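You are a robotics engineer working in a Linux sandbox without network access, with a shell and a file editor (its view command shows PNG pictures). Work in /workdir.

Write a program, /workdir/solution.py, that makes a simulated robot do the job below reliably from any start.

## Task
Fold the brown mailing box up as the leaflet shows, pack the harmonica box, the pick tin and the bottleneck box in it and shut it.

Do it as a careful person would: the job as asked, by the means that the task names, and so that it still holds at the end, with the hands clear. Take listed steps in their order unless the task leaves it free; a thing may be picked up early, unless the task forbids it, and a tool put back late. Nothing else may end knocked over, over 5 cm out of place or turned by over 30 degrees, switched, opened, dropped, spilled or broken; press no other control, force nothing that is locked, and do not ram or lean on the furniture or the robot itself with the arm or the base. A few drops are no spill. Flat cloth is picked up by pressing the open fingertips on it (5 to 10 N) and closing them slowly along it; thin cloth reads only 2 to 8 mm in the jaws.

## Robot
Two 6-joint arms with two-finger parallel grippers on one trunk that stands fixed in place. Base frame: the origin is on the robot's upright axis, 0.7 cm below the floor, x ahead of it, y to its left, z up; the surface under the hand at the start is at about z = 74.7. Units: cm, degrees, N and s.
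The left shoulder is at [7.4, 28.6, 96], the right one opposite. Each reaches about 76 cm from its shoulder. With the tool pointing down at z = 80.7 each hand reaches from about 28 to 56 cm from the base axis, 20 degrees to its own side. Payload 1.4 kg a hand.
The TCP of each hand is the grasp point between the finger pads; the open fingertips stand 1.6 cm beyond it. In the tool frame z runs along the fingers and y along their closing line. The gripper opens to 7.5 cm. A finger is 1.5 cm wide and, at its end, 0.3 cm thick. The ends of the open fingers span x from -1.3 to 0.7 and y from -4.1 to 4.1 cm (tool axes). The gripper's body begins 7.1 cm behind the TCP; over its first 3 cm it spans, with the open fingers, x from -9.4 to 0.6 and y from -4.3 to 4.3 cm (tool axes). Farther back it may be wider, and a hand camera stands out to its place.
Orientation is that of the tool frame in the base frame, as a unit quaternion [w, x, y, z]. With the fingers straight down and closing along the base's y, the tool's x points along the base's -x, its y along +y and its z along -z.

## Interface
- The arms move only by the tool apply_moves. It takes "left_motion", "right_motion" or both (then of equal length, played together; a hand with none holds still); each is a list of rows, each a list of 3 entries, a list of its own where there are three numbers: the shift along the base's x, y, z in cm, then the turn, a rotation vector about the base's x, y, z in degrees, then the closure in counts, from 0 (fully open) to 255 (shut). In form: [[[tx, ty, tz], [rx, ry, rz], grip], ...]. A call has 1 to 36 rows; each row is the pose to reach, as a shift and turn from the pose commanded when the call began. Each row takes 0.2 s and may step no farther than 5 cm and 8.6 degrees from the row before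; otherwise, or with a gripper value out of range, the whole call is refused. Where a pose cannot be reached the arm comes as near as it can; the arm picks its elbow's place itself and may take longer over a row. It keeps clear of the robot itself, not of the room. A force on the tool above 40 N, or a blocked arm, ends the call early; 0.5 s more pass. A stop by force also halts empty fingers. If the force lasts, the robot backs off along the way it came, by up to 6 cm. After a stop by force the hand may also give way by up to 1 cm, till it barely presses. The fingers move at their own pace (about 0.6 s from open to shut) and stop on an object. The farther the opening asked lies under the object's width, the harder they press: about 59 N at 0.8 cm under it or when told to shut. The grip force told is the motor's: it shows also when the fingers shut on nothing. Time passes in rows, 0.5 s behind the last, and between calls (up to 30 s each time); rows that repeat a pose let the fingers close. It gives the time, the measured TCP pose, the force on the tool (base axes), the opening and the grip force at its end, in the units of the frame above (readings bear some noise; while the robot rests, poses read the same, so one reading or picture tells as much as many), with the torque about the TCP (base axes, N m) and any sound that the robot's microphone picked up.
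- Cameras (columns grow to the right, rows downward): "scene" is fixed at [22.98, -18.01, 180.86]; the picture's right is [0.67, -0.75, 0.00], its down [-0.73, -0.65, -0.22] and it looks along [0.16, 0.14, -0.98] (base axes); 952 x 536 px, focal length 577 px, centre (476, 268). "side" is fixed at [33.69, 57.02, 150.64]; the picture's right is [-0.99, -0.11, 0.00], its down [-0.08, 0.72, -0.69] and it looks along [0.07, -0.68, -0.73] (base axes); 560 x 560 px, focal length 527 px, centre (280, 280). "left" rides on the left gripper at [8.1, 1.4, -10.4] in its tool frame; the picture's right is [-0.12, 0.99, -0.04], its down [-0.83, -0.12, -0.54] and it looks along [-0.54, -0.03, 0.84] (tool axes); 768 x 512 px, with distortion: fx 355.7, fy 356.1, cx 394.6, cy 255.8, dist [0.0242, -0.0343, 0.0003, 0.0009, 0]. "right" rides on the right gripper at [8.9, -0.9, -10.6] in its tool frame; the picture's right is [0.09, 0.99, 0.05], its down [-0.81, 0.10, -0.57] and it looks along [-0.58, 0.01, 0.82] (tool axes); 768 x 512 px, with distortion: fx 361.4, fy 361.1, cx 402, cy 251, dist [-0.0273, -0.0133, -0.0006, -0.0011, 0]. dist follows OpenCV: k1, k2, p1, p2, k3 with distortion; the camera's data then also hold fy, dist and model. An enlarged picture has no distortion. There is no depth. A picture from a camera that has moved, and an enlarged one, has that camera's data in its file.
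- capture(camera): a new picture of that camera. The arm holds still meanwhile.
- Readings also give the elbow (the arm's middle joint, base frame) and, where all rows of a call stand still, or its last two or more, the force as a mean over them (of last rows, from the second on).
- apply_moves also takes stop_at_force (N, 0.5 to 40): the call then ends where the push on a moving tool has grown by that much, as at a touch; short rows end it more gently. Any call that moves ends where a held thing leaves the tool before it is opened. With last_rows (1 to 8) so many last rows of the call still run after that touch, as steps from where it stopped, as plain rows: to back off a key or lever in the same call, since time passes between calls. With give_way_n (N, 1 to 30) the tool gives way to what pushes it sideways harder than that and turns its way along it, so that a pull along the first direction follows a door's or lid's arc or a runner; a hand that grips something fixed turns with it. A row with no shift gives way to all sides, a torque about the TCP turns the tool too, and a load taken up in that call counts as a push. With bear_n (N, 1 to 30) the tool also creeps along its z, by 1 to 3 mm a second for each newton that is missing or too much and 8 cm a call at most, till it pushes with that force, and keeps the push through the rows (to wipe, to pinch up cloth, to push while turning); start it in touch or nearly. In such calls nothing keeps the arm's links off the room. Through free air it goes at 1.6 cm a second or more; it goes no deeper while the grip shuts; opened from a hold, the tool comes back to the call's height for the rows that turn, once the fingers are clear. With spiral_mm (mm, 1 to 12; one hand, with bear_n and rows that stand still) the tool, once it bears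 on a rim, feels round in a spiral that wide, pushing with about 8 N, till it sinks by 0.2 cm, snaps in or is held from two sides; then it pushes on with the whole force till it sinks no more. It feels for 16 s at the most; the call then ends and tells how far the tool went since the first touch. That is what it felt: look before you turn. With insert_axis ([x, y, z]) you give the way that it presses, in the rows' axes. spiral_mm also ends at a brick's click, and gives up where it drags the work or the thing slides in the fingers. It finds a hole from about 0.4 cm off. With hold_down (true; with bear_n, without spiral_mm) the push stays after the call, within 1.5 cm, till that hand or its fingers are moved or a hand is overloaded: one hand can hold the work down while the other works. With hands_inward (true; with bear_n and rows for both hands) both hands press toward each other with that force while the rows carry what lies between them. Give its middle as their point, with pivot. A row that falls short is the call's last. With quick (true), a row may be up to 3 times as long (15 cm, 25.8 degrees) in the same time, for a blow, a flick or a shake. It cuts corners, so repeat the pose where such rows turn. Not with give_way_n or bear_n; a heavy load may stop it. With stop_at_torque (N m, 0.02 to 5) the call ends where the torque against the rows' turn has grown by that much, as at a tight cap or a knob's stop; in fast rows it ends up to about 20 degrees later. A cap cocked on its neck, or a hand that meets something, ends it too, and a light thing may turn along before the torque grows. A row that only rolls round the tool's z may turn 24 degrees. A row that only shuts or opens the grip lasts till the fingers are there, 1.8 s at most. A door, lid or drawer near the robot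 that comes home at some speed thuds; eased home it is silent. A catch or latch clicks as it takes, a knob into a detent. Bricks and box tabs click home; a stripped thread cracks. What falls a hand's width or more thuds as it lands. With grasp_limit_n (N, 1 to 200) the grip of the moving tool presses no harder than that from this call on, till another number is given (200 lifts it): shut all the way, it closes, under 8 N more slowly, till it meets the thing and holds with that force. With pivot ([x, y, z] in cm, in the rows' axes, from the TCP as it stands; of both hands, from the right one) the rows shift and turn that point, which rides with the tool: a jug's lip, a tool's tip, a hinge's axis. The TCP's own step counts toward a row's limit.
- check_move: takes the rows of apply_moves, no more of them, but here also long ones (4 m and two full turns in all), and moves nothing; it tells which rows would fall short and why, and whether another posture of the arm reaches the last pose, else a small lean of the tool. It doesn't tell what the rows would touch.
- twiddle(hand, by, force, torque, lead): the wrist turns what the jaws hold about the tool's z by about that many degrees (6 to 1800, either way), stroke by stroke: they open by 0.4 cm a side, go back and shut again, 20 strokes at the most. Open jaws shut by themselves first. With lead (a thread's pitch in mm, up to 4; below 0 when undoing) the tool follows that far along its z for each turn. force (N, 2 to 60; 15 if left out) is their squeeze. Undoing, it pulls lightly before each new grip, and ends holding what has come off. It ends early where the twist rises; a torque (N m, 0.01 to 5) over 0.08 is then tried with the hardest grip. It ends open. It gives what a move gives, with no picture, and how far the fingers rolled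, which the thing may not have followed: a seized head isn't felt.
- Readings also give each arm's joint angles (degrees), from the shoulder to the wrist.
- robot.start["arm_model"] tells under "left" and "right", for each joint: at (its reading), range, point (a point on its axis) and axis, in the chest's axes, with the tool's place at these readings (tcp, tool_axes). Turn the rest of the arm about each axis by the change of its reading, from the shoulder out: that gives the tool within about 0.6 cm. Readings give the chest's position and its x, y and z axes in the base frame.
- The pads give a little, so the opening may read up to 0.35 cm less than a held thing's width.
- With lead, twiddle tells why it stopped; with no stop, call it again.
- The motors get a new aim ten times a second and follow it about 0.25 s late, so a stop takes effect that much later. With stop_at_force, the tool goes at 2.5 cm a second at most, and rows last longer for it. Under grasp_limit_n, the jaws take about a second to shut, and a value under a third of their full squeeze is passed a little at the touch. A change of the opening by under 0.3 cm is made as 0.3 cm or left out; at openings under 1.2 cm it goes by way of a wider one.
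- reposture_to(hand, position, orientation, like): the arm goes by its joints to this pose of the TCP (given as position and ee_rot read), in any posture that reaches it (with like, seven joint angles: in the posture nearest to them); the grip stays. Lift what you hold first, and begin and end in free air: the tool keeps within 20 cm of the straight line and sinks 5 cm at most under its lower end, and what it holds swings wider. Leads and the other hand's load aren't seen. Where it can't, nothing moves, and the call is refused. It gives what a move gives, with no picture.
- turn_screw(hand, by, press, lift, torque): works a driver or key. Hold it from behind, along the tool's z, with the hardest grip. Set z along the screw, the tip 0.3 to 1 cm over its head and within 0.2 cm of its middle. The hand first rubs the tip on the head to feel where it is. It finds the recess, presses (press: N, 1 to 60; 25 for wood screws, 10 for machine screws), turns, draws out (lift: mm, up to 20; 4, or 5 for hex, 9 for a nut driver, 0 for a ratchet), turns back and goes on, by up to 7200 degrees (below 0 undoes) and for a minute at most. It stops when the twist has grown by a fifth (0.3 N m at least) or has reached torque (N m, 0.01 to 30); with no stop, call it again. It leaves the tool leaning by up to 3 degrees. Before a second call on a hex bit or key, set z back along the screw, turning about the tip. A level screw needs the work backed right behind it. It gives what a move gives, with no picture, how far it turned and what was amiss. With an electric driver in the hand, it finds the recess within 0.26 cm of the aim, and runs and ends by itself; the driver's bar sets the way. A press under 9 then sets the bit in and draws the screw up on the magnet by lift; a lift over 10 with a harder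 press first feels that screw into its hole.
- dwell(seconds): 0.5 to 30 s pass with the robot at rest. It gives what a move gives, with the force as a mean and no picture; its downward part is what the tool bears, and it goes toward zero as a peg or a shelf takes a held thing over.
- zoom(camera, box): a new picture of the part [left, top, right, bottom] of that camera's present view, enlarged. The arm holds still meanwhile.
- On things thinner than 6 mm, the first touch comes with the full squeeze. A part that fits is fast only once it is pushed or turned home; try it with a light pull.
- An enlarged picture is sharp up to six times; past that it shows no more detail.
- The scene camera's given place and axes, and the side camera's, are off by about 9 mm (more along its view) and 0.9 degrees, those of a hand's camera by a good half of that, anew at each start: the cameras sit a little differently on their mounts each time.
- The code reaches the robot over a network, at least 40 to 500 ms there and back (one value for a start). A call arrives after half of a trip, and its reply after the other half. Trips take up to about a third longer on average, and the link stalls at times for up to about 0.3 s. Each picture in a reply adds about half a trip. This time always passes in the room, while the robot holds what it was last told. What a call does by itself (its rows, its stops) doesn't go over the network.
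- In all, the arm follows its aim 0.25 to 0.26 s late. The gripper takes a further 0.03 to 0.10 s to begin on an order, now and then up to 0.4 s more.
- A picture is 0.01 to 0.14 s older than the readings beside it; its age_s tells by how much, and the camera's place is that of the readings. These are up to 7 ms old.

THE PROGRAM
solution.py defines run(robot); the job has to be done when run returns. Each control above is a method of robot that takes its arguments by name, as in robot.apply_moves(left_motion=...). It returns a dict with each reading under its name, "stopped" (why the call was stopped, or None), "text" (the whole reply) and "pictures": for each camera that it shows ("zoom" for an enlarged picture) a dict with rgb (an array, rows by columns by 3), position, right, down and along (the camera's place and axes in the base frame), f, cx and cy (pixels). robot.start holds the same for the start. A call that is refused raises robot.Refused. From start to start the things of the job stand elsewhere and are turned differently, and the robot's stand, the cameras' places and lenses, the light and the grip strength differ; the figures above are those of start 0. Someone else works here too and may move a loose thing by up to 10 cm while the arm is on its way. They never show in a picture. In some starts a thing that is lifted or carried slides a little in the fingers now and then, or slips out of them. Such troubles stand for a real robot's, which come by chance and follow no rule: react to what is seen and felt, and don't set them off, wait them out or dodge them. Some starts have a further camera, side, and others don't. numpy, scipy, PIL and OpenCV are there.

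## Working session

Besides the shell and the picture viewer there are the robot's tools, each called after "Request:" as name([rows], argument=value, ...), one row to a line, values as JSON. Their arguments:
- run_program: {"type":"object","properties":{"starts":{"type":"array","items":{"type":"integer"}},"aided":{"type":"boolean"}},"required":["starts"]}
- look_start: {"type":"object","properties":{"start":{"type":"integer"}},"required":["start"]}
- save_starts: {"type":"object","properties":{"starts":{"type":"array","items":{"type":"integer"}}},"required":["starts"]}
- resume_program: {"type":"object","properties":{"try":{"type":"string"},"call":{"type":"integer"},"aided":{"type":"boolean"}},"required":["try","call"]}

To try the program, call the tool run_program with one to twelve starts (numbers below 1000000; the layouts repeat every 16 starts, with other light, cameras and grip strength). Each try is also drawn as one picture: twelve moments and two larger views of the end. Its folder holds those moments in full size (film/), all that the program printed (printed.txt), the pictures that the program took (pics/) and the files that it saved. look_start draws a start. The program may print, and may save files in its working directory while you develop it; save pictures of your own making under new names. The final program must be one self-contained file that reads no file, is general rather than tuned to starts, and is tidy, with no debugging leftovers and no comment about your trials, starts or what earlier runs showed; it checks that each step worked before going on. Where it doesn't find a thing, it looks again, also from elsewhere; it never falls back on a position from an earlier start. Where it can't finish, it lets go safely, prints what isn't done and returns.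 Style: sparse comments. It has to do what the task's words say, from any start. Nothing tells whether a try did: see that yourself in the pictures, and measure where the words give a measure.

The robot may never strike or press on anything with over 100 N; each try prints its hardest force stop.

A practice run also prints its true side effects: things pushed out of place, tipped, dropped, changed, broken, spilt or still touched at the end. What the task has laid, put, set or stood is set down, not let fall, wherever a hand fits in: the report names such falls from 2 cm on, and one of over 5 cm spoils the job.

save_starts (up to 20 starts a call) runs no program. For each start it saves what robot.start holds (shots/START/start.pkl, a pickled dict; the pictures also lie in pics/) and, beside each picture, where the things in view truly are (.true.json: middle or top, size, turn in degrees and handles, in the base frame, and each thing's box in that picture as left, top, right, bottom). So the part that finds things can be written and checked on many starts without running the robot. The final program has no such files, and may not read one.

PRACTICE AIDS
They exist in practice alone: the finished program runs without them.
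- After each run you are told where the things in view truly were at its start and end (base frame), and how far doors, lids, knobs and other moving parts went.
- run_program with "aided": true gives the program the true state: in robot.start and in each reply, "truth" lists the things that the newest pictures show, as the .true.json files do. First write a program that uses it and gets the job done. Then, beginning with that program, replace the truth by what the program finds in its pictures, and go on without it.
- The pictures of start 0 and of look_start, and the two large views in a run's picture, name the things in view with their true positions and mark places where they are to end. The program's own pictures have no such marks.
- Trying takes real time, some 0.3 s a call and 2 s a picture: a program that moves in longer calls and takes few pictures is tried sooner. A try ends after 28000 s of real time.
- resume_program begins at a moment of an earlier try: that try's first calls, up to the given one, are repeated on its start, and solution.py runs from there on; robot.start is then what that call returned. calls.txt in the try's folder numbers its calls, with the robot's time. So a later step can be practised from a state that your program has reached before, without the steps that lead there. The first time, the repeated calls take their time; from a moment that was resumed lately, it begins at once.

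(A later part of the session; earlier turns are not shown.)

```bash
cd /workdir && cat src/arm.py src/rig.py
```

```text
# ---------------------------------------------------------------- the arms
# A hand's place is always that of the middle between its fingertips.

TIP = V(-0.25, 0, 1.6)
WRIST = V(-4.4, 0, -16.67) - TIP
UPPER_ARM, FOREARM, WRIST_LINK = 26.4, 25.23, 7.4
FULL_OPENING = 7.5
JOINT_STIFFNESS = V(80, 80, 80, 10, 10, 10)
NO_PUSH = np.zeros(6)


def force(f, lever=(0, 0, 0)):
    return np.r_[f, np.cross(lever, f)]


class Posture:
    """The joints of an arm whose fingertips are at `tip` with the axes `R` (both may be stacks)."""

    def __init__(self, side, tip, R):
        root = V(6, 30 * side, 96)
        wrist, z = tip + R @ WRIST, R[..., 2]
        out = unit((wrist - root) * [1, 1, 0])
        n = np.cross(EZ, out)
        d = unit(z - n * dot(z, n)[..., None])
        shoulder, knuckle = root + 2 * out, wrist - WRIST_LINK * d
        r, h = dot(knuckle - shoulder, out), (knuckle - shoulder)[..., 2]
        self.stretch = np.hypot(r, h)
        c = np.clip((self.stretch ** 2 - UPPER_ARM ** 2 - FOREARM ** 2) / (2 * UPPER_ARM * FOREARM), -1, 1)
        q2 = atand(r, h) - atand(FOREARM * np.sqrt(1 - c * c), UPPER_ARM + FOREARM * c)
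        q3 = np.degrees(np.arccos(c)) + 13.76
        q4 = wrap(atand(dot(d, out), d[..., 2]) - q2 - q3)
        q5 = np.degrees(np.arcsin(dot(z, n)))
        x0 = np.cross(n, d)
        q6 = atand(dot(np.cross(x0, R[..., 0]), z), dot(x0, R[..., 0]))
        self.q = np.stack([atand(out[..., 1], out[..., 0]), q2, q3, q4, q5, q6], -1)
        elbow = shoulder + UPPER_ARM * (out * sind(q2)[..., None] + EZ * cosd(q2)[..., None])
        self.tip, self.R, self.down = tip, R, d
        self.points, self.axes = [root, shoulder, elbow, knuckle, wrist, wrist], [EZ, n, n, n, x0, z]

    def margin(self):
        """Degrees left to the nearest end of a joint."""
        q = np.abs(self.q)
        return np.min([(50.6 - self.stretch) * 5, 170 - q[..., 2], 87 - q[..., 3], 84 - q[..., 4], 117 - q[..., 5]], 0)

    def links(self):
        """The arm above the hand as (end, end, radius)."""
        _, shoulder, elbow, knuckle, wrist, _ = self.points
        return [(shoulder, elbow, 4.5), (elbow, knuckle, 4.0), (knuckle, wrist, 3.8), (wrist, wrist - 7 * self.axes[4], 3.4)]

    def joint_effects(self):
        return np.array([np.r_[a, np.radians(np.cross(a, self.tip - p))] for a, p in zip(self.axes, self.points)]).T

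    def torques(self, push):
        """The joints' torques for a push, given as force (N) and moment (N cm) about the fingertips."""
        J = self.joint_effects()
        return (np.degrees(push[:3] @ J[3:]) + push[3:] @ J[:3]) / 100

    def pushing(self, push):
        """The pose to ask for so that the soft joints give that push at this one."""
        shift = self.joint_effects() @ np.degrees(self.torques(push) / JOINT_STIFFNESS)
        return self.tip + shift[3:], from_rotvec(shift[:3]) @ self.R

    def error_terms(self, push=NO_PUSH):
        """How the hand's true place depends on the joints' zeros, their sag, their play and the arm's seat."""
        _, shoulder, elbow, knuckle, wrist, _ = self.points
        masses = [(1.3, (shoulder + elbow) / 2), (0.9, (elbow + knuckle) / 2),
                  (0.45, knuckle + 5 * self.down - 5 * self.axes[4]), (0.35, wrist + 3 * self.axes[5]),
                  (0.7, self.tip + self.R @ V(-3.95, 0, -9.1))]
        load = V(0, *[0.098 * sum(m * (c - self.points[j]) for m, c in masses[j - 1:]) @ np.cross(self.axes[j], EZ)
                      for j in range(1, 6)]) - self.torques(push)
        J = self.joint_effects()
        return np.hstack([J, (J * load)[:, 1:5], (J * np.tanh(load / V(1, 1, 1, 0.1, 0.05, 1)))[:, 3:5], np.eye(6)])


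ARM_ERROR = np.r_[np.zeros(6), 0.03, 0.04, 0.25, 0.25, 0.22, 0.05, np.zeros(6)]
ARM_DOUBT = np.r_[0.6, 0.8, 0.6, 2.0, 1.8, 1.8, 0.03, 0.04, 0.1, 0.1, 0.08, 0.05, [0.15] * 3, [0.15] * 3]
JOINT_SCATTER = V(0.14, 0.04, 0.07, 0.12, 0.12, 0.25)


def block(xs, ys, zs):
    return list(itertools.product(xs, ys, zs))


def hand_pieces(opening, camera):
    """The hand as convex pieces, in tool axes from the fingertips: four of the fingers, then body and camera."""
    pieces = []
    for s in (1, -1):
        def ys(thickness):
            return s * opening / 2, s * (opening / 2 + thickness)
        middle = block((-5.0, 0.75), ys(1.5), [-4.9])
        pieces += [block((-0.55, 0.55), ys(0.25), [0]) + middle,
                   middle + block([-9.15], ys(2.2), [-6.3]) + block((-9.15, 0.85), ys(2.5), [-8.2])]
    wide = max(4.3, opening / 2 + 2.5)
    pieces += [block((-9.15, 0.85), (-wide, wide), (-8.0, -10.8)), block((-9.0, -1.2), (-3, 3), (-10.8, -16)),
               np.array(block((-1.5, 1.5), (-1.3, 1.3), (-1.6, 1.4))) + camera + V(0.5, 0, -0.6),
               np.array(block((-9.5, 0), (-0.7, 0.7), (-1.2, 0))) + camera]
    return [np.array(p, float) for p in pieces]


class Arm:
    def __init__(self, name, start):
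        self.name, self.side = name, 1 if name == 'left' else -1
        self.error = ARM_ERROR
        self.read(start)
        self.aim_tip, self.aim_R, self.aim_opening = self.read_tip, self.read_R, self.opening
        self.push, self.sent = NO_PUSH, (self.read_tip, self.read_R)
        self.camera = self.read_R.T @ (V(*start['pictures'][name]['position']) - self.read_tip)

    def read(self, reply):
        w, x, y, z = reply[self.name + '_ee_rot']
        self.read_R = Rotation.from_quat([x, y, z, w]).as_matrix()
        self.read_tip = V(*reply[self.name + '_position']) + self.read_R @ TIP
        self.force = V(*reply.get(self.name + '_mean force', reply[self.name + '_contact_force']))
        self.opening = reply[self.name + '_grip_width']

    def shift(self, tip, R, push):
        return Posture(self.side, tip, R).error_terms(push) @ self.error

    def truly(self, tip, R):
        shift = self.shift(tip, R, self.push)
        return tip + shift[3:], from_rotvec(shift[:3]) @ R

    def as_read(self, tip, R, push):
        shift = self.shift(tip, R, push)
        shift = self.shift(tip - shift[3:], from_rotvec(-shift[:3]) @ R, push)
        return tip - shift[3:], from_rotvec(-shift[:3]) @ R

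    @property
    def pose(self):
        return self.truly(self.read_tip, self.read_R)

    @property
    def tip(self):
        return self.pose[0]

    @property
    def aim(self):
        return self.truly(self.aim_tip, self.aim_R) + (self.aim_opening, self.push)


# ---------------------------------------------------------------- the robot

def find_fingertip(view, tip, R, y):
    """The picture point of the fingertip's corner that is expected at `y` along the closing line, or None."""
    centre = view.project(tip + R @ V(0.55, y, 0))
    up = unit(centre - view.project(tip + R @ V(0.6, y + 0.05 * np.sign(y), -1)))
    right, k, step = V(-up[1], up[0]), view.f[0] / np.linalg.norm(tip - view.p), 0.02
    a, b = np.arange(-1.8, 1.8, step), np.arange(1.8, -3, -step)
    red = view.sample(view.rgb, centre + k * (a[None, :, None] * right + b[:, None, None] * up)).max(2)
    dark = cv2.threshold(red, 0, 1, cv2.THRESH_BINARY_INV + cv2.THRESH_OTSU)[1]
    dark = cv2.morphologyEx(dark, cv2.MORPH_OPEN, np.ones((11, 7), np.uint8))
    count, labels, stats, _ = cv2.connectedComponentsWithStats(dark)
    if count < 2:
        return None
    i = 1 + np.argmax(stats[1:, cv2.CC_STAT_AREA])
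    finger, top = labels == i, stats[i, cv2.CC_STAT_TOP]
    if not 3 < top < len(b) - 55 or finger[top + 10].sum() * step > 0.75 or finger[top + 50].sum() * step > 1.6:
        return None
    return centre + k * ((a[0] + np.flatnonzero(finger[top + 4]).mean() * step) * right + (b[top] + step / 2) * up)


class Rig:
    def __init__(self, robot):
        self.robot = robot
        self.left, self.right = self.arms = [Arm(name, robot.start) for name in ('left', 'right')]
        self.fixed = {name: View(pic) for name, pic in robot.start['pictures'].items() if name in ('scene', 'side')}
        self.belief = Belief()
        for arm in self.arms:
            arm.error = self.belief.x[self.belief.part[arm.name + ' arm']]

    @property
    def box(self):
        return self.belief.box

    def other(self, arm):
        return self.right if arm is self.left else self.left

    def call(self, control, **arguments):
        reply = getattr(self.robot, control)(**arguments)
        if 'left_position' in reply:
            for arm in self.arms:
                arm.read(reply)
        return reply

    def move(self, paths, step=3.0, turn=7.0, rest=0, **options):
        """Takes the hands through waypoints (tip, axes, opening, push) together; what is left out or None stays."""
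        now, rows = {arm: arm.aim for arm in paths}, {arm: [] for arm in paths}
        for i in range(max(map(len, paths.values()))):
            goal = {arm: tuple(old if new is None else new for new, old in
                               itertools.zip_longest(path[min(i, len(path) - 1)], now[arm])) for arm, path in paths.items()}
            turns = {arm: rotvec(goal[arm][1] @ now[arm][1].T) for arm in paths}
            count = int(np.ceil(max(max(np.linalg.norm(goal[arm][0] - now[arm][0]) / step, np.linalg.norm(turns[arm]) / turn)
                                    + np.linalg.norm((goal[arm][3] - now[arm][3])[:3]) / 3 for arm in paths) - 0.01)) or 1
            for arm, j in itertools.product(paths, range(1, count + 1)):
                tip, push = (now[arm][k] + (goal[arm][k] - now[arm][k]) * j / count for k in (0, 3))
                rows[arm].append(arm.as_read(tip, from_rotvec(turns[arm] * j / count) @ now[arm][1], push) + (goal[arm][2], push))
            now = goal
        for arm in paths:
            rows[arm] += rows[arm][-1:] * rest
        return all(self.play({arm: r[i:i + 36] for arm, r in rows.items()}, options)
                   for i in range(0, len(rows[next(iter(paths))]), 36))

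    def play(self, rows, options):
        poses = {arm: [Posture(arm.side, tip, R).pushing(push) for tip, R, _, push in r] for arm, r in rows.items()}
        motions = {arm.name + '_motion': [
            [(tip - R @ TIP - arm.sent[0] + arm.sent[1] @ TIP).tolist(), rotvec(R @ arm.sent[1].T).tolist(),
             int(np.clip(round(255 * (1 - row[2] / FULL_OPENING)), 0, 255))]
            for (tip, R), row in zip(poses[arm], rows[arm])] for arm in rows}
        reply = self.call('apply_moves', **motions, **options)
        ended = reply['stopped'] or re.search(r'out of reach|stopped in row|short by', reply['text'])
        row = re.search(r'row (\d+)', reply['text'])
        for arm, r in rows.items():
            last = min(int(row.group(1)), len(r)) - 1 if ended and row else -1
            (arm.aim_tip, arm.aim_R, arm.aim_opening, arm.push), arm.sent = r[last], poses[arm][last]
            if ended:
                arm.aim_tip, arm.aim_R = arm.sent = arm.read_tip, arm.read_R
                arm.push = NO_PUSH
        return not ended

    def go(self, arm, tip=None, R=None, opening=None, push=None, **options):
        return self.move({arm: [(tip, R, opening, push)]}, **options)

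    def home_in(self, arm, tip, within=0.12, axes=np.eye(3), tries=3, most=1.5):
        """Makes up for the soft joints, along the given axes, till the hand is where it should be."""
        for _ in range(tries):
            miss = (tip - arm.tip) @ np.transpose(axes) @ axes
            size = np.linalg.norm(miss)
            if size < within:
                return True
            self.go(arm, arm.aim[0] + miss * min(1, most / size))
        return False

    def view(self, camera, centre=None, size=None):
        """A new picture, enlarged to `size` cm around `centre` if that is given, placed by the present estimate."""
        arm = {'left': self.left, 'right': self.right}.get(camera)
        if centre is None:
            view = View(self.call('capture', camera=camera)['pictures'][camera])
        else:
            whole = self.view(camera) if arm else self.fixed[camera]
            if not arm:
                whole.place(self.belief.x[self.belief.part[camera]].copy())
            half = min(whole.f[0] * size / 2 / np.linalg.norm(centre - whole.p), whole.h / 2 - 1)
            middle = np.clip(whole.project(centre), half, V(whole.w, whole.h) - half)
            part = [int(v) for v in (*(middle - half), *(middle + half))]
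            view = View(self.call('zoom', camera=camera, box=part)['pictures']['zoom'])
        return self.placed(view, camera)

    def placed(self, view, camera):
        arm = {'left': self.left, 'right': self.right}.get(camera)
        part = self.belief.part
        view.terms = np.zeros((6, len(self.belief.x)))
        if arm:
            posture = Posture(arm.side, arm.read_tip, arm.read_R)
            J = posture.joint_effects() * JOINT_SCATTER
            view.pivot, view.scatter = arm.read_tip, J @ J.T + np.diag(np.repeat([0.1, 0.04], 3) ** 2)
            view.terms[:, part[camera + ' arm']] = posture.error_terms(arm.push)
            view.terms[:, part[camera]] = np.kron(np.eye(2), arm.read_R)
        else:
            view.terms[:, part[camera]] = np.eye(6)
            view.scatter = np.diag(np.repeat([0.015, 0.03], 3) ** 2)
        view.place(view.terms @ self.belief.x)
        for each in self.arms:
            tip, R = each.pose
            for piece in hand_pieces(each.opening, each.camera)[:6 if each is arm else None]:
                view.hide(tip + piece @ R.T, 0.25 if each is arm else 0.6)
            for a, b, radius in Posture(each.side, tip, R).links() if each is not arm else []:
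                view.hide(np.linspace(a, b, 6), radius + 0.5)
        return view

    def look(self, camera, guesses=(), centre=None, size=None):
        self.last_view = self.view(camera, centre, size)
        return self.belief.absorb(self.last_view, guesses)

    def sight_fingers(self, arm):
        """Learns from the fingertips in a hand's picture how its camera sits on the hand."""
        view = self.view(arm.name, arm.tip, 10)
        view.place(np.zeros(6))
        ys = [0.0] if arm.opening < 0.3 else [s * (arm.opening / 2 + 0.12) for s in (1, -1)]
        found = [find_fingertip(view, arm.read_tip, arm.read_R, y) for y in ys]
        if any(uv is None for uv in found):
            return False
        corners = arm.read_tip + np.array([(0.55, y, 0) for y in ys]) @ arm.read_R.T
        expected = view.project(corners)
        A = np.zeros((expected.size, len(self.belief.x)))
        for j, nudge in enumerate(np.kron(np.eye(2), arm.read_R).T):
            view.place(0.05 * nudge)
            A[:, self.belief.part[arm.name].start + j] = (view.project(corners) - expected).ravel() / 0.05
        self.belief.measure(A, (np.array(found) - expected).ravel(), 0.003 * view.f[0])
        return True
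```

```bash
cd /workdir && cat src/view.py src/belief.py src/devrig.py
```

```text
# ---------------------------------------------------------------- pictures

class View:
    """A picture with its camera. `shift` (turn in degrees about `pivot`, then cm) corrects the camera's place."""

    def __init__(self, pic):
        self.rgb = np.asarray(pic['rgb'])
        self.h, self.w = self.rgb.shape[:2]
        u, _, vt = np.linalg.svd(np.column_stack([pic['right'], pic['down'], pic['along']]))
        self.R0, self.p0 = u @ vt, V(*pic['position'])
        self.f = V(pic['f'], pic.get('fy') or pic['f'])
        self.c = V(pic['cx'], pic['cy']) - 0.5
        self.dist = np.zeros(5) if pic.get('dist') is None else V(*pic['dist'])
        self.pivot = self.p0
        self.free = np.ones((self.h, self.w), np.uint8)
        self.place(np.zeros(6))
        log = np.log(cv2.GaussianBlur(self.rgb.astype(np.float32), (0, 0), 0.7) + 12)
        self.tones = log @ np.float32([[1 / 3, 1.4, 0.5], [1 / 3, -1.4, 0.5], [1 / 3, 0, -1.0]])

    def place(self, shift):
        self.shift = shift
        turn = from_rotvec(shift[:3])
        self.R, self.p = turn @ self.R0, self.pivot + turn @ (self.p0 - self.pivot) + shift[3:]

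    def project(self, P):
        d = (np.asarray(P, float) - self.p) @ self.R
        z = np.maximum(d[..., 2], 0.05)
        x, y = d[..., 0] / z, d[..., 1] / z
        k1, k2, p1, p2, k3 = self.dist
        r = np.minimum(x * x + y * y, 1.1 * ((self.c / self.f) ** 2).sum())
        s = 1 + r * (k1 + r * (k2 + r * k3))
        xc, yc = np.clip(x, -2, 2), np.clip(y, -2, 2)
        return self.c + self.f * np.stack([x * s + 2 * p1 * xc * yc + p2 * (r + 2 * xc * xc),
                                           y * s + 2 * p2 * xc * yc + p1 * (r + 2 * yc * yc)], -1)

    def rays(self, uv):
        xy = cv2.undistortPoints(((np.reshape(uv, (-1, 1, 2)) - self.c) / self.f), np.eye(3), self.dist)[:, 0]
        d = np.column_stack([xy, np.ones(len(xy))]) @ self.R.T
        return d / np.linalg.norm(d, axis=1)[:, None]

    def on_level(self, uv, z):
        d = self.rays(uv)
        return self.p + d * ((z - self.p[2]) / d[:, 2:])

    def sample(self, image, uv):
        uv = uv.astype(np.float32)
        return cv2.remap(image, uv[..., 0], uv[..., 1], cv2.INTER_LINEAR, borderMode=cv2.BORDER_REPLICATE)

    def hide(self, points, margin=0.0):
        depth = (points - self.p) @ self.R[:, 2]
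        if depth.max() > 1.5:
            hull = cv2.convexHull(np.clip(self.project(points[depth > 1]), -5000, 5000).astype(np.int32))
            cv2.fillConvexPoly(self.free, hull, 0)
            cv2.polylines(self.free, [hull], True, 0, int(min(2 * margin * self.f[0] / depth.max() + 3, 400)))

    def shows(self, uv):
        u, v = np.rint(np.clip(uv[..., 0], 0, self.w - 1)).astype(int), np.rint(np.clip(uv[..., 1], 0, self.h - 1)).astype(int)
        return (u > 2) & (u < self.w - 3) & (v > 2) & (v < self.h - 3) & (self.free[v, u] > 0)


class EdgeLines:
    """For each border sample of the box in a view: the picture's edges near it, and how it moves with the unknowns."""

    def __init__(self, view, box, basis, width):
        k, P, along, out, face = box.edges(view.p)
        uv = view.project(P)
        D = np.stack([view.project(P + 0.01 * e) - uv for e in np.eye(3)], -1) / 0.01
        t = np.einsum('nij,nj->ni', D, along)
        scale = view.f[0] / np.maximum((P - view.p) @ view.R[:, 2], 1)
        keep = view.shows(uv) & (np.linalg.norm(t, axis=1) > 0.2 * scale) & ((P - view.p) @ view.R[:, 2] > 2)
        k, P, out, face, uv, D, t, scale = (a[keep] for a in (k, P, out, face, uv, D, t, scale))
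        self.k, self.uv = k, uv
        self.weight = np.minimum(np.linalg.norm(t, axis=1) / scale, 1) * np.where(EDGE_CREASE[k] > 0, 0.4, 1.0)
        t = t / np.linalg.norm(t, axis=1)[:, None]
        n = t[:, ::-1] * [1, -1]
        n = n * np.where(np.einsum('ni,nij,nj->n', n, D, out) < 0, -1, 1)[:, None]
        self.n = n
        g = np.einsum('ni,nij->nj', n, D)
        self.J = np.hstack([np.einsum('nj,njk->nk', g, box.jacobian(k, P)),
                            -np.radians(np.cross(P - view.pivot - view.shift[3:], g)), -g]) @ basis
        self.sigma = np.hypot(0.6, scale * np.where(EDGE_CREASE[k] > 0, 0.09, 0.04))
        self.spread = np.linalg.norm(self.J, axis=1) * width
        self.at, self.strength = np.zeros((len(k), 6)), np.zeros((len(k), 6))
        if not len(k):
            return
        reach = int(np.clip(np.max(2.5 * self.spread + 3 * self.sigma), 8, 90))
        steps = np.arange(-reach - 3, reach + 4)
        grid = uv[:, None] + steps[None, :, None] * n[:, None]
        side = (np.clip(0.12 * scale, 1, 2.5)[:, None] * t)[:, None]
        profile = sum(view.sample(view.tones, grid + j * side) for j in range(-2, 3)) / 5
        step = (profile[:, 4:] + profile[:, 3:-1] - profile[:, 1:-3] - profile[:, :-4]) / 2
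        size = np.linalg.norm(step, axis=2)
        cut_shows = (EDGE_CREASE[k] == 0) & (-2 * HALF_CARD * (g * face).sum(1) > 1.0)
        size[cut_shows[:, None] & (step[:, :, 0] > 0)] *= 0.15
        a, b, c = size[:, :-2], size[:, 1:-1], size[:, 2:]
        peak = (b >= a) & (b > c) & view.shows(grid[:, 3:-3])
        floor = 0.03 + 2 * np.percentile(size, 35, axis=1)[:, None]
        strength = np.where(peak, b ** 3 / (b ** 3 + floor ** 3), 0)
        at = steps[3:-3] + np.clip(0.5 * (a - c) / np.minimum(a - 2 * b + c, -1e-6), -0.5, 0.5)
        rank = strength * np.exp(-0.5 * (at / (2 * self.spread + 4 * self.sigma)[:, None]) ** 2)
        best = np.argsort(-rank, 1)[:, :6]
        self.at, self.strength = np.take_along_axis(at, best, 1), np.take_along_axis(strength, best, 1)


CLUTTER = 0.12


def settle(lines, x, x0, blurs):
    """Robust least squares on edge candidates, from blurred to sharp; unknowns are in units of their doubt."""
    J, at, strength, sigma, weight = lines.J, lines.at, lines.strength, lines.sigma, lines.weight
    for blur in blurs:
        s = np.hypot(sigma, blur)
        r = at - (J @ x)[:, None]
        like = strength * np.exp(-0.5 * (r / s[:, None]) ** 2)
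        share = like / (like.sum(1) + CLUTTER)[:, None] * (0.35 * weight / s ** 2)[:, None]
        H = (J * share.sum(1)[:, None]).T @ J + np.eye(len(x))
        x = x + np.linalg.solve(H, J.T @ (share * r).sum(1) - (x - x0))
    like = (strength * np.exp(-0.5 * ((at - (J @ x)[:, None]) / s[:, None]) ** 2)).max(1)
    return x, H, like, 0.35 * weight @ np.log(1 + like / CLUTTER) - 0.5 * (x - x0) @ (x - x0)


class Fit:
    """Fits the box and the camera's shift to a view's edges; they are `mean` + `basis` @ x, with x of spread 1."""

    def __init__(self, view, mean, basis, start=None, tries=12):
        rng = np.random.default_rng(0)
        self.x = np.zeros(basis.shape[1]) if start is None else start
        stages = [(1.0, tries), (0.5, tries // 2), (0.2, tries // 4), (0.05, 1), (0.0, 1)]
        for width, starts in stages[0 if start is None else 2:]:
            self.put(view, mean + basis @ self.x)
            lines = EdgeLines(view, self.box, basis, width)
            blurs = [lines.spread * b for b in (0.7, 0.5, 0.35, 0.35, 0.25, 0.18, 0.12, 0.08, 0.05, 0.05)]
            runs = [settle(lines, rng.normal(size=len(self.x)) * width * 0.8 * (j > 1), -self.x,
                           blurs[(0, 5, 2)[min(j, 2)]:]) for j in range(max(starts, 1))]
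            step, self.H, like, self.score = max(runs, key=lambda r: r[3])
            self.x = self.x + step
        self.put(view, mean + basis @ self.x)
        cut, panel = lines.weight * (EDGE_CREASE[lines.k] == 0), EDGE_PANEL[lines.k]
        self.support = float(cut @ like / (cut.sum() + 1e-6))
        self.seen = dict(zip(NAMES, np.bincount(panel, cut, len(NAMES))))
        self.found = dict(zip(NAMES, np.bincount(panel, cut * like, len(NAMES))))

    def put(self, view, values):
        self.box = Box(zip(KEYS, values))
        view.place(values[len(KEYS):])


class Belief:
    """A Kalman estimate of the box, of both arms' errors and of where the cameras truly sit."""

    def __init__(self):
        mount, stand = np.r_[[0.4] * 3, [0.4] * 3], np.r_[[1.0] * 3, [0.9] * 3]
        parts = {'box': (0, np.full(len(KEYS), 0.1)), 'left arm': (ARM_ERROR, ARM_DOUBT), 'right arm': (ARM_ERROR, ARM_DOUBT),
                 'left': (0, mount), 'right': (0, mount), 'scene': (0, stand), 'side': (0, stand)}
        ends = np.cumsum([len(doubt) for _, doubt in parts.values()])
        self.part = {name: slice(end - len(parts[name][1]), end) for name, end in zip(parts, ends)}
        self.x = np.concatenate([mean + 0 * doubt for mean, doubt in parts.values()])
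        self.C = np.diag(np.concatenate([doubt for _, doubt in parts.values()]) ** 2)

    @property
    def box(self):
        return Box(zip(KEYS, self.x))

    def doubt(self, key):
        return np.sqrt(self.C.diagonal()[KEYS.index(key)])

    def expect(self, key, value, doubt):
        i = KEYS.index(key)
        self.C[i, :] = self.C[:, i] = 0
        self.x[i], self.C[i, i] = value, doubt ** 2

    def loosen(self, keys, doubt):
        for i in map(KEYS.index, keys):
            self.C[i, i] += doubt ** 2

    def measure(self, A, values, noise):
        gain = self.C @ A.T @ np.linalg.inv(A @ self.C @ A.T + noise ** 2 * np.eye(len(A)))
        self.x += gain @ (values - A @ self.x)
        self.C -= gain @ A @ self.C

    def prior(self, view):
        """Mean and basis of the box and the view's shift, and how the whole estimate follows them."""
        M = np.vstack([np.eye(len(self.x))[self.part['box']], view.terms])
        cov = M @ self.C @ M.T
        cov[-6:, -6:] += view.scatter
        basis = np.linalg.cholesky(cov + 1e-8 * np.eye(len(cov)))
        return M @ self.x, basis, np.linalg.solve(basis, M @ self.C).T

    def absorb(self, view, guesses=(), least=0.35):
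        """Takes in a view of the box; `guesses` are other states to start the search from."""
        mean, basis, follow = self.prior(view)
        fits = [Fit(view, mean, basis)]
        for guess in guesses:
            rows = [KEYS.index(k) for k in guess]
            start = np.linalg.lstsq(basis[rows], V(*guess.values()) - mean[rows], rcond=None)[0]
            fits.append(Fit(view, mean, basis, start))
        fit = max(fits, key=lambda f: f.score)
        fit.good = fit.support > least and sum(fit.found.values()) > 15
        if fit.good:
            self.x += follow @ fit.x
            self.C -= follow @ (np.eye(len(mean)) - np.linalg.inv(fit.H)) @ follow.T
        view.place((mean + basis @ fit.x * fit.good)[len(KEYS):])
        return fit


import pickle, time, base64, zlib
np.set_printoptions(suppress=True, precision=2, linewidth=220)
TR={'left side':'side-','right side':'side+','left front ear':'front ear-','right front ear':'front ear+','left back ear':'back ear-','right back ear':'back ear+','front wall':'front','wall top':'top','inner wall':'inner','back wall':'back','lid':'lid','left lid wing':'wing-','right lid wing':'wing+','lid flap':'flap'}
AB={'side-':'S-','side+':'S+','front ear-':'FE-','front ear+':'FE+','back ear-':'BE-','back ear+':'BE+','front':'F','top':'T','inner':'I','back':'B','lid':'L','wing-':'W-','wing+':'W+','flap':'FL'}
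def truebox(T):
    b=T['base']; B=Box(x=b['centre'][0],y=b['centre'][1],z=(b['centre'][2]+sum(b['foot_top_z']))/3-0.15,yaw=b['yaw'])
    for k,v in TR.items():
        if k in T: B[v]=T[k]['now']
    return B
def draw(view,box,col=(0,255,0),im=None,r=20):
    if im is None: im=view.rgb[:,:,::-1].copy()
    k,P,*_=box.edges(view.p); UV=view.project(P)
    for kk,uv,ok in zip(k,UV,view.shows(UV)):
        if ok: cv2.circle(im,(int(uv[0]*16),int(uv[1]*16)),r,col if not EDGE_CREASE[kk] else (255,128,0),-1,cv2.LINE_AA,4)
    return im
SAVED=None
class Dev:
    quiet=False
    def __init__(self, robot):
        self.truth={}; self.n=0; self.shots=[]; self.t=0; self.tag=''; self.fresh=set()
        if SAVED is None:
            super().__init__(robot)
        else:
            d=pickle.loads(zlib.decompress(base64.b64decode(SAVED)))
            def make(cls,v):
                o=cls.__new__(cls); o.__dict__.update(v); return o
            self.robot=robot; self.belief=make(Belief,d.pop('belief'))
            self.left,self.right=self.arms=[make(Arm,a) for a in d.pop('arms')]
            self.fixed={k:make(View,v) for k,v in d.pop('fixed').items()}
            self.__dict__.update(d)
            for a in self.arms:
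                a.error=self.belief.x[self.belief.part[a.name+' arm']]
                if not hasattr(a,'sent'): a.sent=(a.aim_tip,a.aim_R); a.push=NO_PUSH
                if len(a.push)==3: a.push=force(a.push)
        self.take(robot.start)
    def mark(self,name):
        self.call('dwell',seconds=0.5)
        d={k:v for k,v in self.__dict__.items() if k not in('robot','left','right','shots','last_view','reply')}
        d['belief']=self.belief.__dict__; d['arms']=[a.__dict__ for a in self.arms]
        d['fixed']={k:{a:b for a,b in v.__dict__.items() if a not in('rgb','tones','free')} for k,v in self.fixed.items()}
        open('mark_%s.txt'%name,'w').write(base64.b64encode(zlib.compress(pickle.dumps(d))).decode())
        self.log('MARK',name,self.n)
    def log(self,*a):
        with open('log.txt','a') as f: print(*a,file=f)
    def take(self,r):
        self.t=r.get('t',self.t); self.reply=r; self.fresh=set()
        for t in r.get('truth') or []:
            k=t['name'].replace('brown mailing box','').strip() or 'base'; self.truth[k]=t; self.fresh.add(TR.get(k,k))
    def call(self,control,**kw):
        self.n+=1
        r=super().call(control,**kw); self.take(r)
        if control not in('zoom','capture','check_move'):
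            extra=[l for l in r['text'].split('\n') if not re.match(r'(t:|left_|right_|chest|left joints|right joints)',l)]
            if extra: self.log('   !! [%d]'%self.n,r['stopped'],extra)
        return r
    def play(self,rows,options):
        ok=super().play(rows,options); r=self.reply
        with open('moves.pkl','ab') as f: pickle.dump([dict(n=self.n,ok=ok,side=a.side,aim=a.sent,push=a.push,rows=rows.get(a),read=(a.read_tip,a.read_R),F=r[a.name+'_contact_force'],Fm=a.force,M=r[a.name+'_moment']) for a in self.arms],f)
        return ok
    def keep(self,view,cam,box=None):
        name='v%04d'%self.n
        cv2.imwrite(name+'.jpg',view.rgb[:,:,::-1] if box is None else draw(view,box),[1,85])
        self.shots.append(dict(n=self.n,cam=cam,tag=self.tag))
        pickle.dump(self.shots,open('shots.pkl','wb'))
    def look(self,camera,*a,**kw):
        before=(self.belief.x.copy(),self.belief.C.astype(np.float64))
        fit=super().look(camera,*a,**kw)
        v=self.last_view
        self.keep(v,camera,self.box)
        d={a:b for a,b in v.__dict__.items() if a not in('rgb','tones','free')}
        pickle.dump(dict(view=d,rgb=cv2.imencode('.jpg',v.rgb,[1,97,cv2.IMWRITE_JPEG_SAMPLING_FACTOR,0x111111])[1],free=cv2.imencode('.png',v.free)[1],before=before,truth=self.truth,fresh=self.fresh,a=a,kw=kw,cam=camera,tag=self.tag),open('f%04d.pkl'%self.n,'wb'))
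        self.state('%s sup %.2f%s'%(camera[0],fit.support,'' if fit.good else ' BAD'))
        return fit
    def snap(self,tag=None,cam='scene',size=36,at=(0,0,3)):
        if tag is not None: self.tag=tag
        v=self.view(cam,*((self.box.at(*at),size) if cam in('scene','side') else ()))
        self.keep(v,cam); self.state('snap')
    def state(self,note=''):
        b=self.box; s=''
        if 'base' in self.truth:
            T=truebox(self.truth); tl=self.truth['base']['tilt']
            s='box %.1f %.1f %.0f%s (%+.1f %+.1f %+.1f %+.0f) '%(T['x'],T['y'],T['yaw'],' TILT%d'%tl if tl else '',b['x']-T['x'],b['y']-T['y'],b['z']-T['z'],wrap(b['yaw']-T['yaw']))
            s+=' '.join('%s=%.0f%s%s'%(AB[k],T[k],'' if k in self.fresh else '?','(%.0f)'%b[k] if abs(b[k]-T[k])>3 and note[1:5]==' sup' else '') for k in AB if abs(T[k])>0.6 or abs(b[k])>3)
        else:
            s='est %.1f %.1f %.2f %.0f '%(b['x'],b['y'],b['z'],b['yaw'])+' '.join('%s=%.0f'%(AB[k],b[k]) for k in AB if abs(b[k])>2)
        f=lambda v,d:'['+' '.join('%.*f'%(d,x) for x in v)+']'
        self.log('[%d] %s %s:'%(self.n,self.tag,note),s,*['| %s%s F%s w%.1f'%(a.name[0].upper(),f(b.local(a.tip),1),f(a.force@b.R,0),a.opening) for a in self.arms if np.linalg.norm(b.local(a.tip)-V(0,5,0))<33])
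    def adopt(self,keys=None,doubt=1.0):
        T=truebox(self.truth)
        for k in keys or [k for k in NAMES[1:] if k in self.fresh]: self.belief.expect(k,T[k],doubt)
```

```bash
cd /workdir && cat exp/common.py exp/e5.py exp/e6.py exp/e7.py mk.py lg tools.py dev.py py
```

```text
class G(Dev,Rig): pass
def boot(g):
    T=truebox(g.truth); L,R=g.arms
    for k,d in (('x',.05),('y',.05),('z',.05),('yaw',.5)): g.belief.expect(k,T[k],d)
    b=g.box; c=b.at(0,3,0)
    for a in (L,R):
        o=g.other(a)
        g.go(o,V(28,36*o.side,96),DOWN,step=4.5)
        head=unit((c-V(6,30*a.side,0))*[1,1,0])
        for i,(t,yaw,h) in enumerate(((0.3,0,12),(0.3,60,9),(0.7,-50,6))):
            Rm=frame(head*t-EZ,rot(EZ,yaw)@-head); p=c+EZ*h
            while Posture(a.side,p,Rm).margin()<6: p=p-head
            g.go(a,p,Rm,7.5 if i==0 else 0,step=4.5,rest=1); g.tag='cal'
            if i<2: g.log('fingers',g.sight_fingers(a),g.belief.x[g.belief.part[a.name]])
            g.look(a.name)
    g.go(R,V(28,-36,96),DOWN,step=4.5)
    g.look('scene',centre=c,size=56); g.look('side',centre=c,size=56)
    g.log(g.belief.x[18:])
    g.mark('boot')
def cloud(side,tip,R):
    p=Posture(side,tip,R); S=[np.r_[q,r] for a,b,r in p.links() for q in np.linspace(a,b,5)]
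    S+=[np.r_[tip+R@V(*c[:3]),c[3]] for c in ((0,0,-1,1),(-2,0,-5,3),(-4,0,-10,5),(8.5,0,-12,2))]
    return np.array(S)
def gap(A,B): return (np.linalg.norm(A[:,None,:3]-B[None,:,:3],axis=2)-A[:,None,3]-B[None,:,3]).min()
def holder_R(a,p,push,others,most=0.8):
    B=np.vstack([cloud(-a.side,*o) for o in others]); rng=np.random.default_rng(0); best=(-99,)
    for _ in range(600):
        z=V(*rng.uniform(-most,most,2),-1)
        if np.hypot(*z[:2])>most: continue
        Rm=frame(z,rng.normal(size=3)*[1,1,0]); s=Posture(a.side,p,Rm).pushing(push)
        m=min(Posture(a.side,*s).margin(),Posture(a.side,p,Rm).margin(),Posture(a.side,p+8*EZ,Rm).margin())
        sc=min(m/3,gap(cloud(a.side,*s),B),gap(cloud(a.side,p,Rm),B),6)-np.hypot(*z[:2])
        if sc>best[0]: best=(sc,Rm)
    return best[1]
class S(G):
    def play(self,*a):
        if not super().play(*a): raise SystemExit
        return True
def run(robot):
    g=G(robot); A,H=g.arms
    if STAGE is None: boot(g)
    b=g.box; P=lambda *a:g.box.at(*a); O=lambda z,x: g.box.R@frame(z,x); F=lambda *a: g.box.R@V(*a)
    OR=lambda t: O(V(sind(t),0,-cosd(t)),V(0,1,0))
    out=lambda t: F(cosd(t),0,sind(t))
    w=6.0; y=0
    assert g.go(A,P(12,0,8),OR(-6),w)
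    for press,grip,top in ((24,18,35),(24,18,35),(24,14,35)):
        g.tag='%d %d'%(press,grip)
        if truebox(g.truth)['side+']>3: break
        g.go(A,P(14.3,y,2)-out(-6)*w/2,OR(-6),w); g.belief.loosen(['x','y','yaw'],0.5)
        g.look(A.name)
        g.go(A,P(14.3,y,0)-out(-6)*w/2,OR(-6),push=force(F(0,0,-4),out(0)*3),rest=1); g.state('down')
        g.go(A,P(13.5,y,0)-out(-6)*w/2,push=force(F(-3,0,-4),out(0)*3),rest=1); g.state('in')
        o=A.tip+out(-6)*w/2; o[2]=g.box['z']
        g.go(A,o-out(-3)*w/2,OR(-3),push=force(F(0,0,-press)),rest=1); g.state('press')
        g.go(A,opening=4.5,rest=4,grasp_limit_n=grip); g.state('squeeze')
        w2=A.opening; i=A.tip-out(-3)*w2/2; i[2]=g.box['z']+0.3
        for t in range(2,top+3,7):
            g.go(A,i+out(t)*A.opening/2,OR(t),push=force(F(0,0,-press),-out(t)*w2/2),rest=1); g.state('t %d'%t)
            if t>8 and A.opening<4.7: break
        g.go(A,opening=7.5,rest=2); g.state('open')
        g.move({A:[(None,None,None,NO_PUSH),(A.tip+F(0,0,4),)]}); g.state('rel')
    g.mark('lifted')
    if truebox(g.truth)['side+']<8: return
    g.go(A,P(17,0,5),OR(-50),0); g.adopt(['side+'],2); g.belief.loosen(['x','y','yaw'],1); g.look(A.name)
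    hp=force(F(0,0,-14))
    RH=holder_R(H,P(-3,0,0.3),hp,[(P(3,0,3),OR(-50))])
    assert g.move({H:[(P(-3,0,10),RH,0),(P(-3,0,1.5),),(P(-3,0,0.3),),(None,None,None,hp)]},rest=1)
    g.move({A:[(P(16,0,0.4),),(P(13.2,0,0.4),)]},step=1,rest=1); g.state('under')
    arc=lambda a,r=4.2,o=0.5: P(8.65+r*cosd(a)+o*sind(a),0,0.15+r*sind(a)-o*cosd(a))
    for a in (25,45,25,45,65,45,25,45,65,90,65,45,65,90,110,90,65,45,65,90,110,130,110,90,65,45):
        g.go(A,arc(a),step=1,rest=2); g.state('a %d'%a)
    g.call('dwell',seconds=20); g.state('rel20')
    g.mark('one')
def run(robot):
    g=S(robot); A,H=g.arms
    b=g.box; P=lambda *a:g.box.at(*a); O=lambda z,x: g.box.R@frame(z,x); F=lambda *a: g.box.R@V(*a)
    y=-5
    RA=O(V(-0.8,0,-1),V(0,1,0)); off=RA[:,1]*np.sign(RA[2,1])*3.7
    g.go(A,P(15,y,2)+off,RA,7.4); g.adopt(['side+'],2); g.belief.loosen(['x','y','yaw'],1); g.look(A.name)
    hp=force(F(0,0,-14))
    RH=holder_R(H,P(-5,-1,0.3),hp,[(P(4,y,3)+off,A.aim[1])])
    assert g.move({H:[(P(-5,-1,10),RH,0),(P(-5,-1,1.5),),(P(-5,-1,0.3),),(None,None,None,hp)]},rest=1)
    g.move({A:[(P(15,y,0.2)+off,None,None,force(F(0,0,-2))),(P(13.1,y,0.2)+off,None,None,force(F(-3,0,-2)))]},step=1,rest=1); g.state('under')
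    def arc(a):
        if a<52: return P(8.65+5.1*cosd(a),y,5.1*sind(a))+RA[:,2]*1.0+off
        return P(8.65+4*cosd(a),y,4*sind(a))+off
    for a in (25,40,55,40,25,15,30,50,70,90,70,50,30,50,70,90,-20,70,50,30,50,70,95,120,95,70,50,30,50,70,95,120,150,120,95,70,45):
        if a<0: g.call('dwell',seconds=-a)
        else: g.go(A,arc(a),push=force(F(-sind(a),0,cosd(a))*1.5),step=1,rest=2)
        g.state('a %d'%a)
    g.call('dwell',seconds=20); g.state('rel20')
    g.mark('one')
def spun(side,tip,R,a):
    root=V(6,30*side,96); Q=rot(EZ,a*side); return root+Q@(tip-root),Q@R
def cloud(side,tip,R):
    p=Posture(side,tip,R); S=[np.r_[q,r] for a,b,r in p.links() for q in np.linspace(a,b,5)]
    S+=[np.r_[tip+R@V(*c[:3]),c[3]] for c in ((0,0,-1,1),(-2,0,-5,3),(-4,0,-10,5),(8.5,0,-12,2))]
    return np.array(S)
def gap(A,B): return (np.linalg.norm(A[:,None,:3]-B[None,:,:3],axis=2)-A[:,None,3]-B[None,:,3]).min()
def run(robot):
    g=G(robot); L,R=g.arms
    rng=np.random.default_rng(5)
    def row(a,tip,Rm): return [(tip-Rm@TIP-a.sent[0]+a.sent[1]@TIP).tolist(),rotvec(Rm@a.sent[1].T).tolist(),0 if op else 255]
    def pose(a,c,spread):
        while True:
            z=V(rng.normal()*0.5+0.1,-a.side*rng.uniform(-0.2,1.6),-1); x=rng.normal(size=3)*[1,1,0.3]
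            T=(c+rng.normal(size=3)*spread,frame(z,x))
            if Posture(a.side,*T).margin()>8: return T
    D=[]; t0=time.time()
    for op in (0,7.5):
      g.move({a:[(V(25,48*a.side,92),DOWN,op)] for a in g.arms},rest=3)
      for it in range(36 if op==0 else 20):
        c=V(rng.uniform(27,46),rng.uniform(-8,14),rng.uniform(81,85))
        T=pose(L,c,0.5)
        g.go(L,V(36,10,88),rot(EZ,-33)@DOWN,step=4,turn=7)
        if not g.go(L,*T,rest=1): continue
        A=cloud(1,L.read_tip,L.read_R); k=0
        for _ in range(200):
            T=pose(R,c,V(8,3,2))
            angs=np.arange(55,-20,-1.)
            gs=np.array([gap(A,cloud(-1,*spun(-1,*T,k))) for k in angs])
            if gs[0]<11 or gs.min()>-2: continue
            i=np.argmax(gs<10); angs=np.r_[angs[i]+30,angs[i]+20,angs[i]+10,angs[i]+4,angs[i]-0.7*np.arange(32)]
            try: r=robot.check_move(right_motion=[row(R,*spun(-1,*T,k)) for k in angs])
            except robot.Refused as e: g.log('refused',e); continue
            D.append(dict(L=(L.read_tip,L.read_R),Ls=L.sent,T=T,angs=angs,op=op,text=r['text'],cam=[a.camera for a in g.arms])); k+=1
            if k>=20: break
        pickle.dump(D,open('cm.pkl','wb'))
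import sys,glob,os,re,py_compile
args=sys.argv[1:]; mark=None
if '-m' in args:
    i=args.index('-m'); mark=args[i+1]; del args[i:i+2]
parts=['base','model','arm','view','belief','rig']+[p for p in ('plan','find','job') if os.path.exists(f'/workdir/src/{p}.py')]+['devrig']
s=''.join(open(f'/workdir/src/{p}.py').read() for p in parts)
if mark:
    run,name=mark.split(':'); d=glob.glob(f'/workdir/runs/{run}*')[0]
    s+='SAVED=%r\nSTAGE=%r\n'%(open(f'{d}/mark_{name}.txt').read(),name)
    print(d,re.search(r'MARK %s (\d+)'%name,open(d+'/log.txt').read()).group(0))
else: s+='STAGE=None\n'
for a in args: s+=open(a).read() if os.path.exists(a) else a+'\n'
open('/workdir/solution.py','w').write(s); py_compile.compile('/workdir/solution.py',doraise=True)
#!/bin/bash
cd /workdir; if [ -n "$1" ]; then d=$(ls -d runs/$1* | head -1); else d=$(ls -dt runs/* | head -1); fi; echo $d; cat $d/log.txt
import numpy as np, cv2, json, glob, pickle, sys, os
def lastrun(k=1): return sorted(glob.glob('/workdir/runs/*'),key=lambda f:(int(os.path.basename(f).split('_')[0]),os.path.getmtime(f)))[-k]
def load(f):
    c=json.load(open(f[:-4]+'.json')); c={k:(np.array(v) if isinstance(v,list) else v) for k,v in c.items()}
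    c['rgb']=cv2.imread(f)[:,:,::-1].copy(); return c
_c={}
def pic(run,n):
    if run not in _c:
        fs=sorted([f for f in glob.glob(f'{run}/pics/*.png') if not os.path.basename(f).startswith('000_')],key=lambda f:int(os.path.basename(f).split('_')[0]))
        S=pickle.load(open(run+'/shots.pkl','rb')); _c[run]=dict(zip([s['n'] for s in S],fs[-len(S):]))
    return load(_c[run][n])
def proj(c,P):
    d=np.asarray(P,float)-c['position']; z=d@c['along']; x=d@c['right']/z; y=d@c['down']/z
    if 'dist' in c:
        k1,k2,p1,p2,k3=c['dist']; r=x*x+y*y; s=1+k1*r+k2*r*r+k3*r**3
        x,y=x*s+2*p1*x*y+p2*(r+2*x*x),y*s+p1*(r+2*y*y)+2*p2*x*y
    return np.stack([c['cx']+c['f']*x,c['cy']+c.get('fy',c['f'])*y],-1)
def sheet(ims,cols,h,out,labels=None):
    T=[]
    for i,im in enumerate(ims):
        im=cv2.resize(im,(int(im.shape[1]*h/im.shape[0]),h),interpolation=cv2.INTER_AREA)
        if labels: 
            cv2.putText(im,labels[i],(3,16),0,0.55,(0,0,0),3); cv2.putText(im,labels[i],(3,16),0,0.55,(255,255,255),1)
        T.append(im)
    rows=[np.hstack(T[i:i+cols]) for i in range(0,len(T),cols)]
    W=max(r.shape[1] for r in rows)
    cv2.imwrite(out,np.vstack([np.pad(r,((0,2),(0,W-r.shape[1]),(0,0))) for r in rows]))
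if __name__=='__main__':
    import argparse
    a=argparse.ArgumentParser(); a.add_argument('-r',default=None); a.add_argument('-t',default=''); a.add_argument('-c',type=int,default=4); a.add_argument('-H',type=int,default=330); a.add_argument('-n',default=None); a.add_argument('-g',type=float,default=1.0)
    a=a.parse_args(); run=lastrun() if a.r is None else (lastrun(int(a.r)) if a.r.isdigit() and len(a.r)<3 else glob.glob(f'/workdir/runs/{a.r}*')[0])
    import re
    S=pickle.load(open(run+'/shots.pkl','rb')); ims=[];lab=[]
    for s in S:
        if not re.search(a.t,s['tag']): continue
        if a.n and not eval(a.n,{'n':s['n']}): continue
        im=cv2.imread(run+'/v%04d.jpg'%s['n'])
        if s['cam']=='scene' and not s['tag'].startswith('full'): im=im[:,178:774]
        if a.g!=1: im=(255*(im/255.)**a.g).astype(np.uint8)
        ims.append(im.copy()); lab.append(f"{s['n']} {s['tag']}")
    sheet(ims,a.c,a.H,'/workdir/tmp/v.png',lab); print(run,len(ims))
import sys,os; sys.path.insert(0,'/workdir')
from tools import *
for f in ['base','model','arm','view','belief','rig','plan','find','job','devrig']:
    if os.path.exists(f'/workdir/src/{f}.py'): exec(compile(open(f'/workdir/src/{f}.py').read(),f'/workdir/src/{f}.py','exec'))
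#!/bin/bash
cd /workdir; OMP_NUM_THREADS=1 OPENBLAS_NUM_THREADS=1 PYTHONPATH=/workdir:$PYTHONPATH python3 "$@"
```

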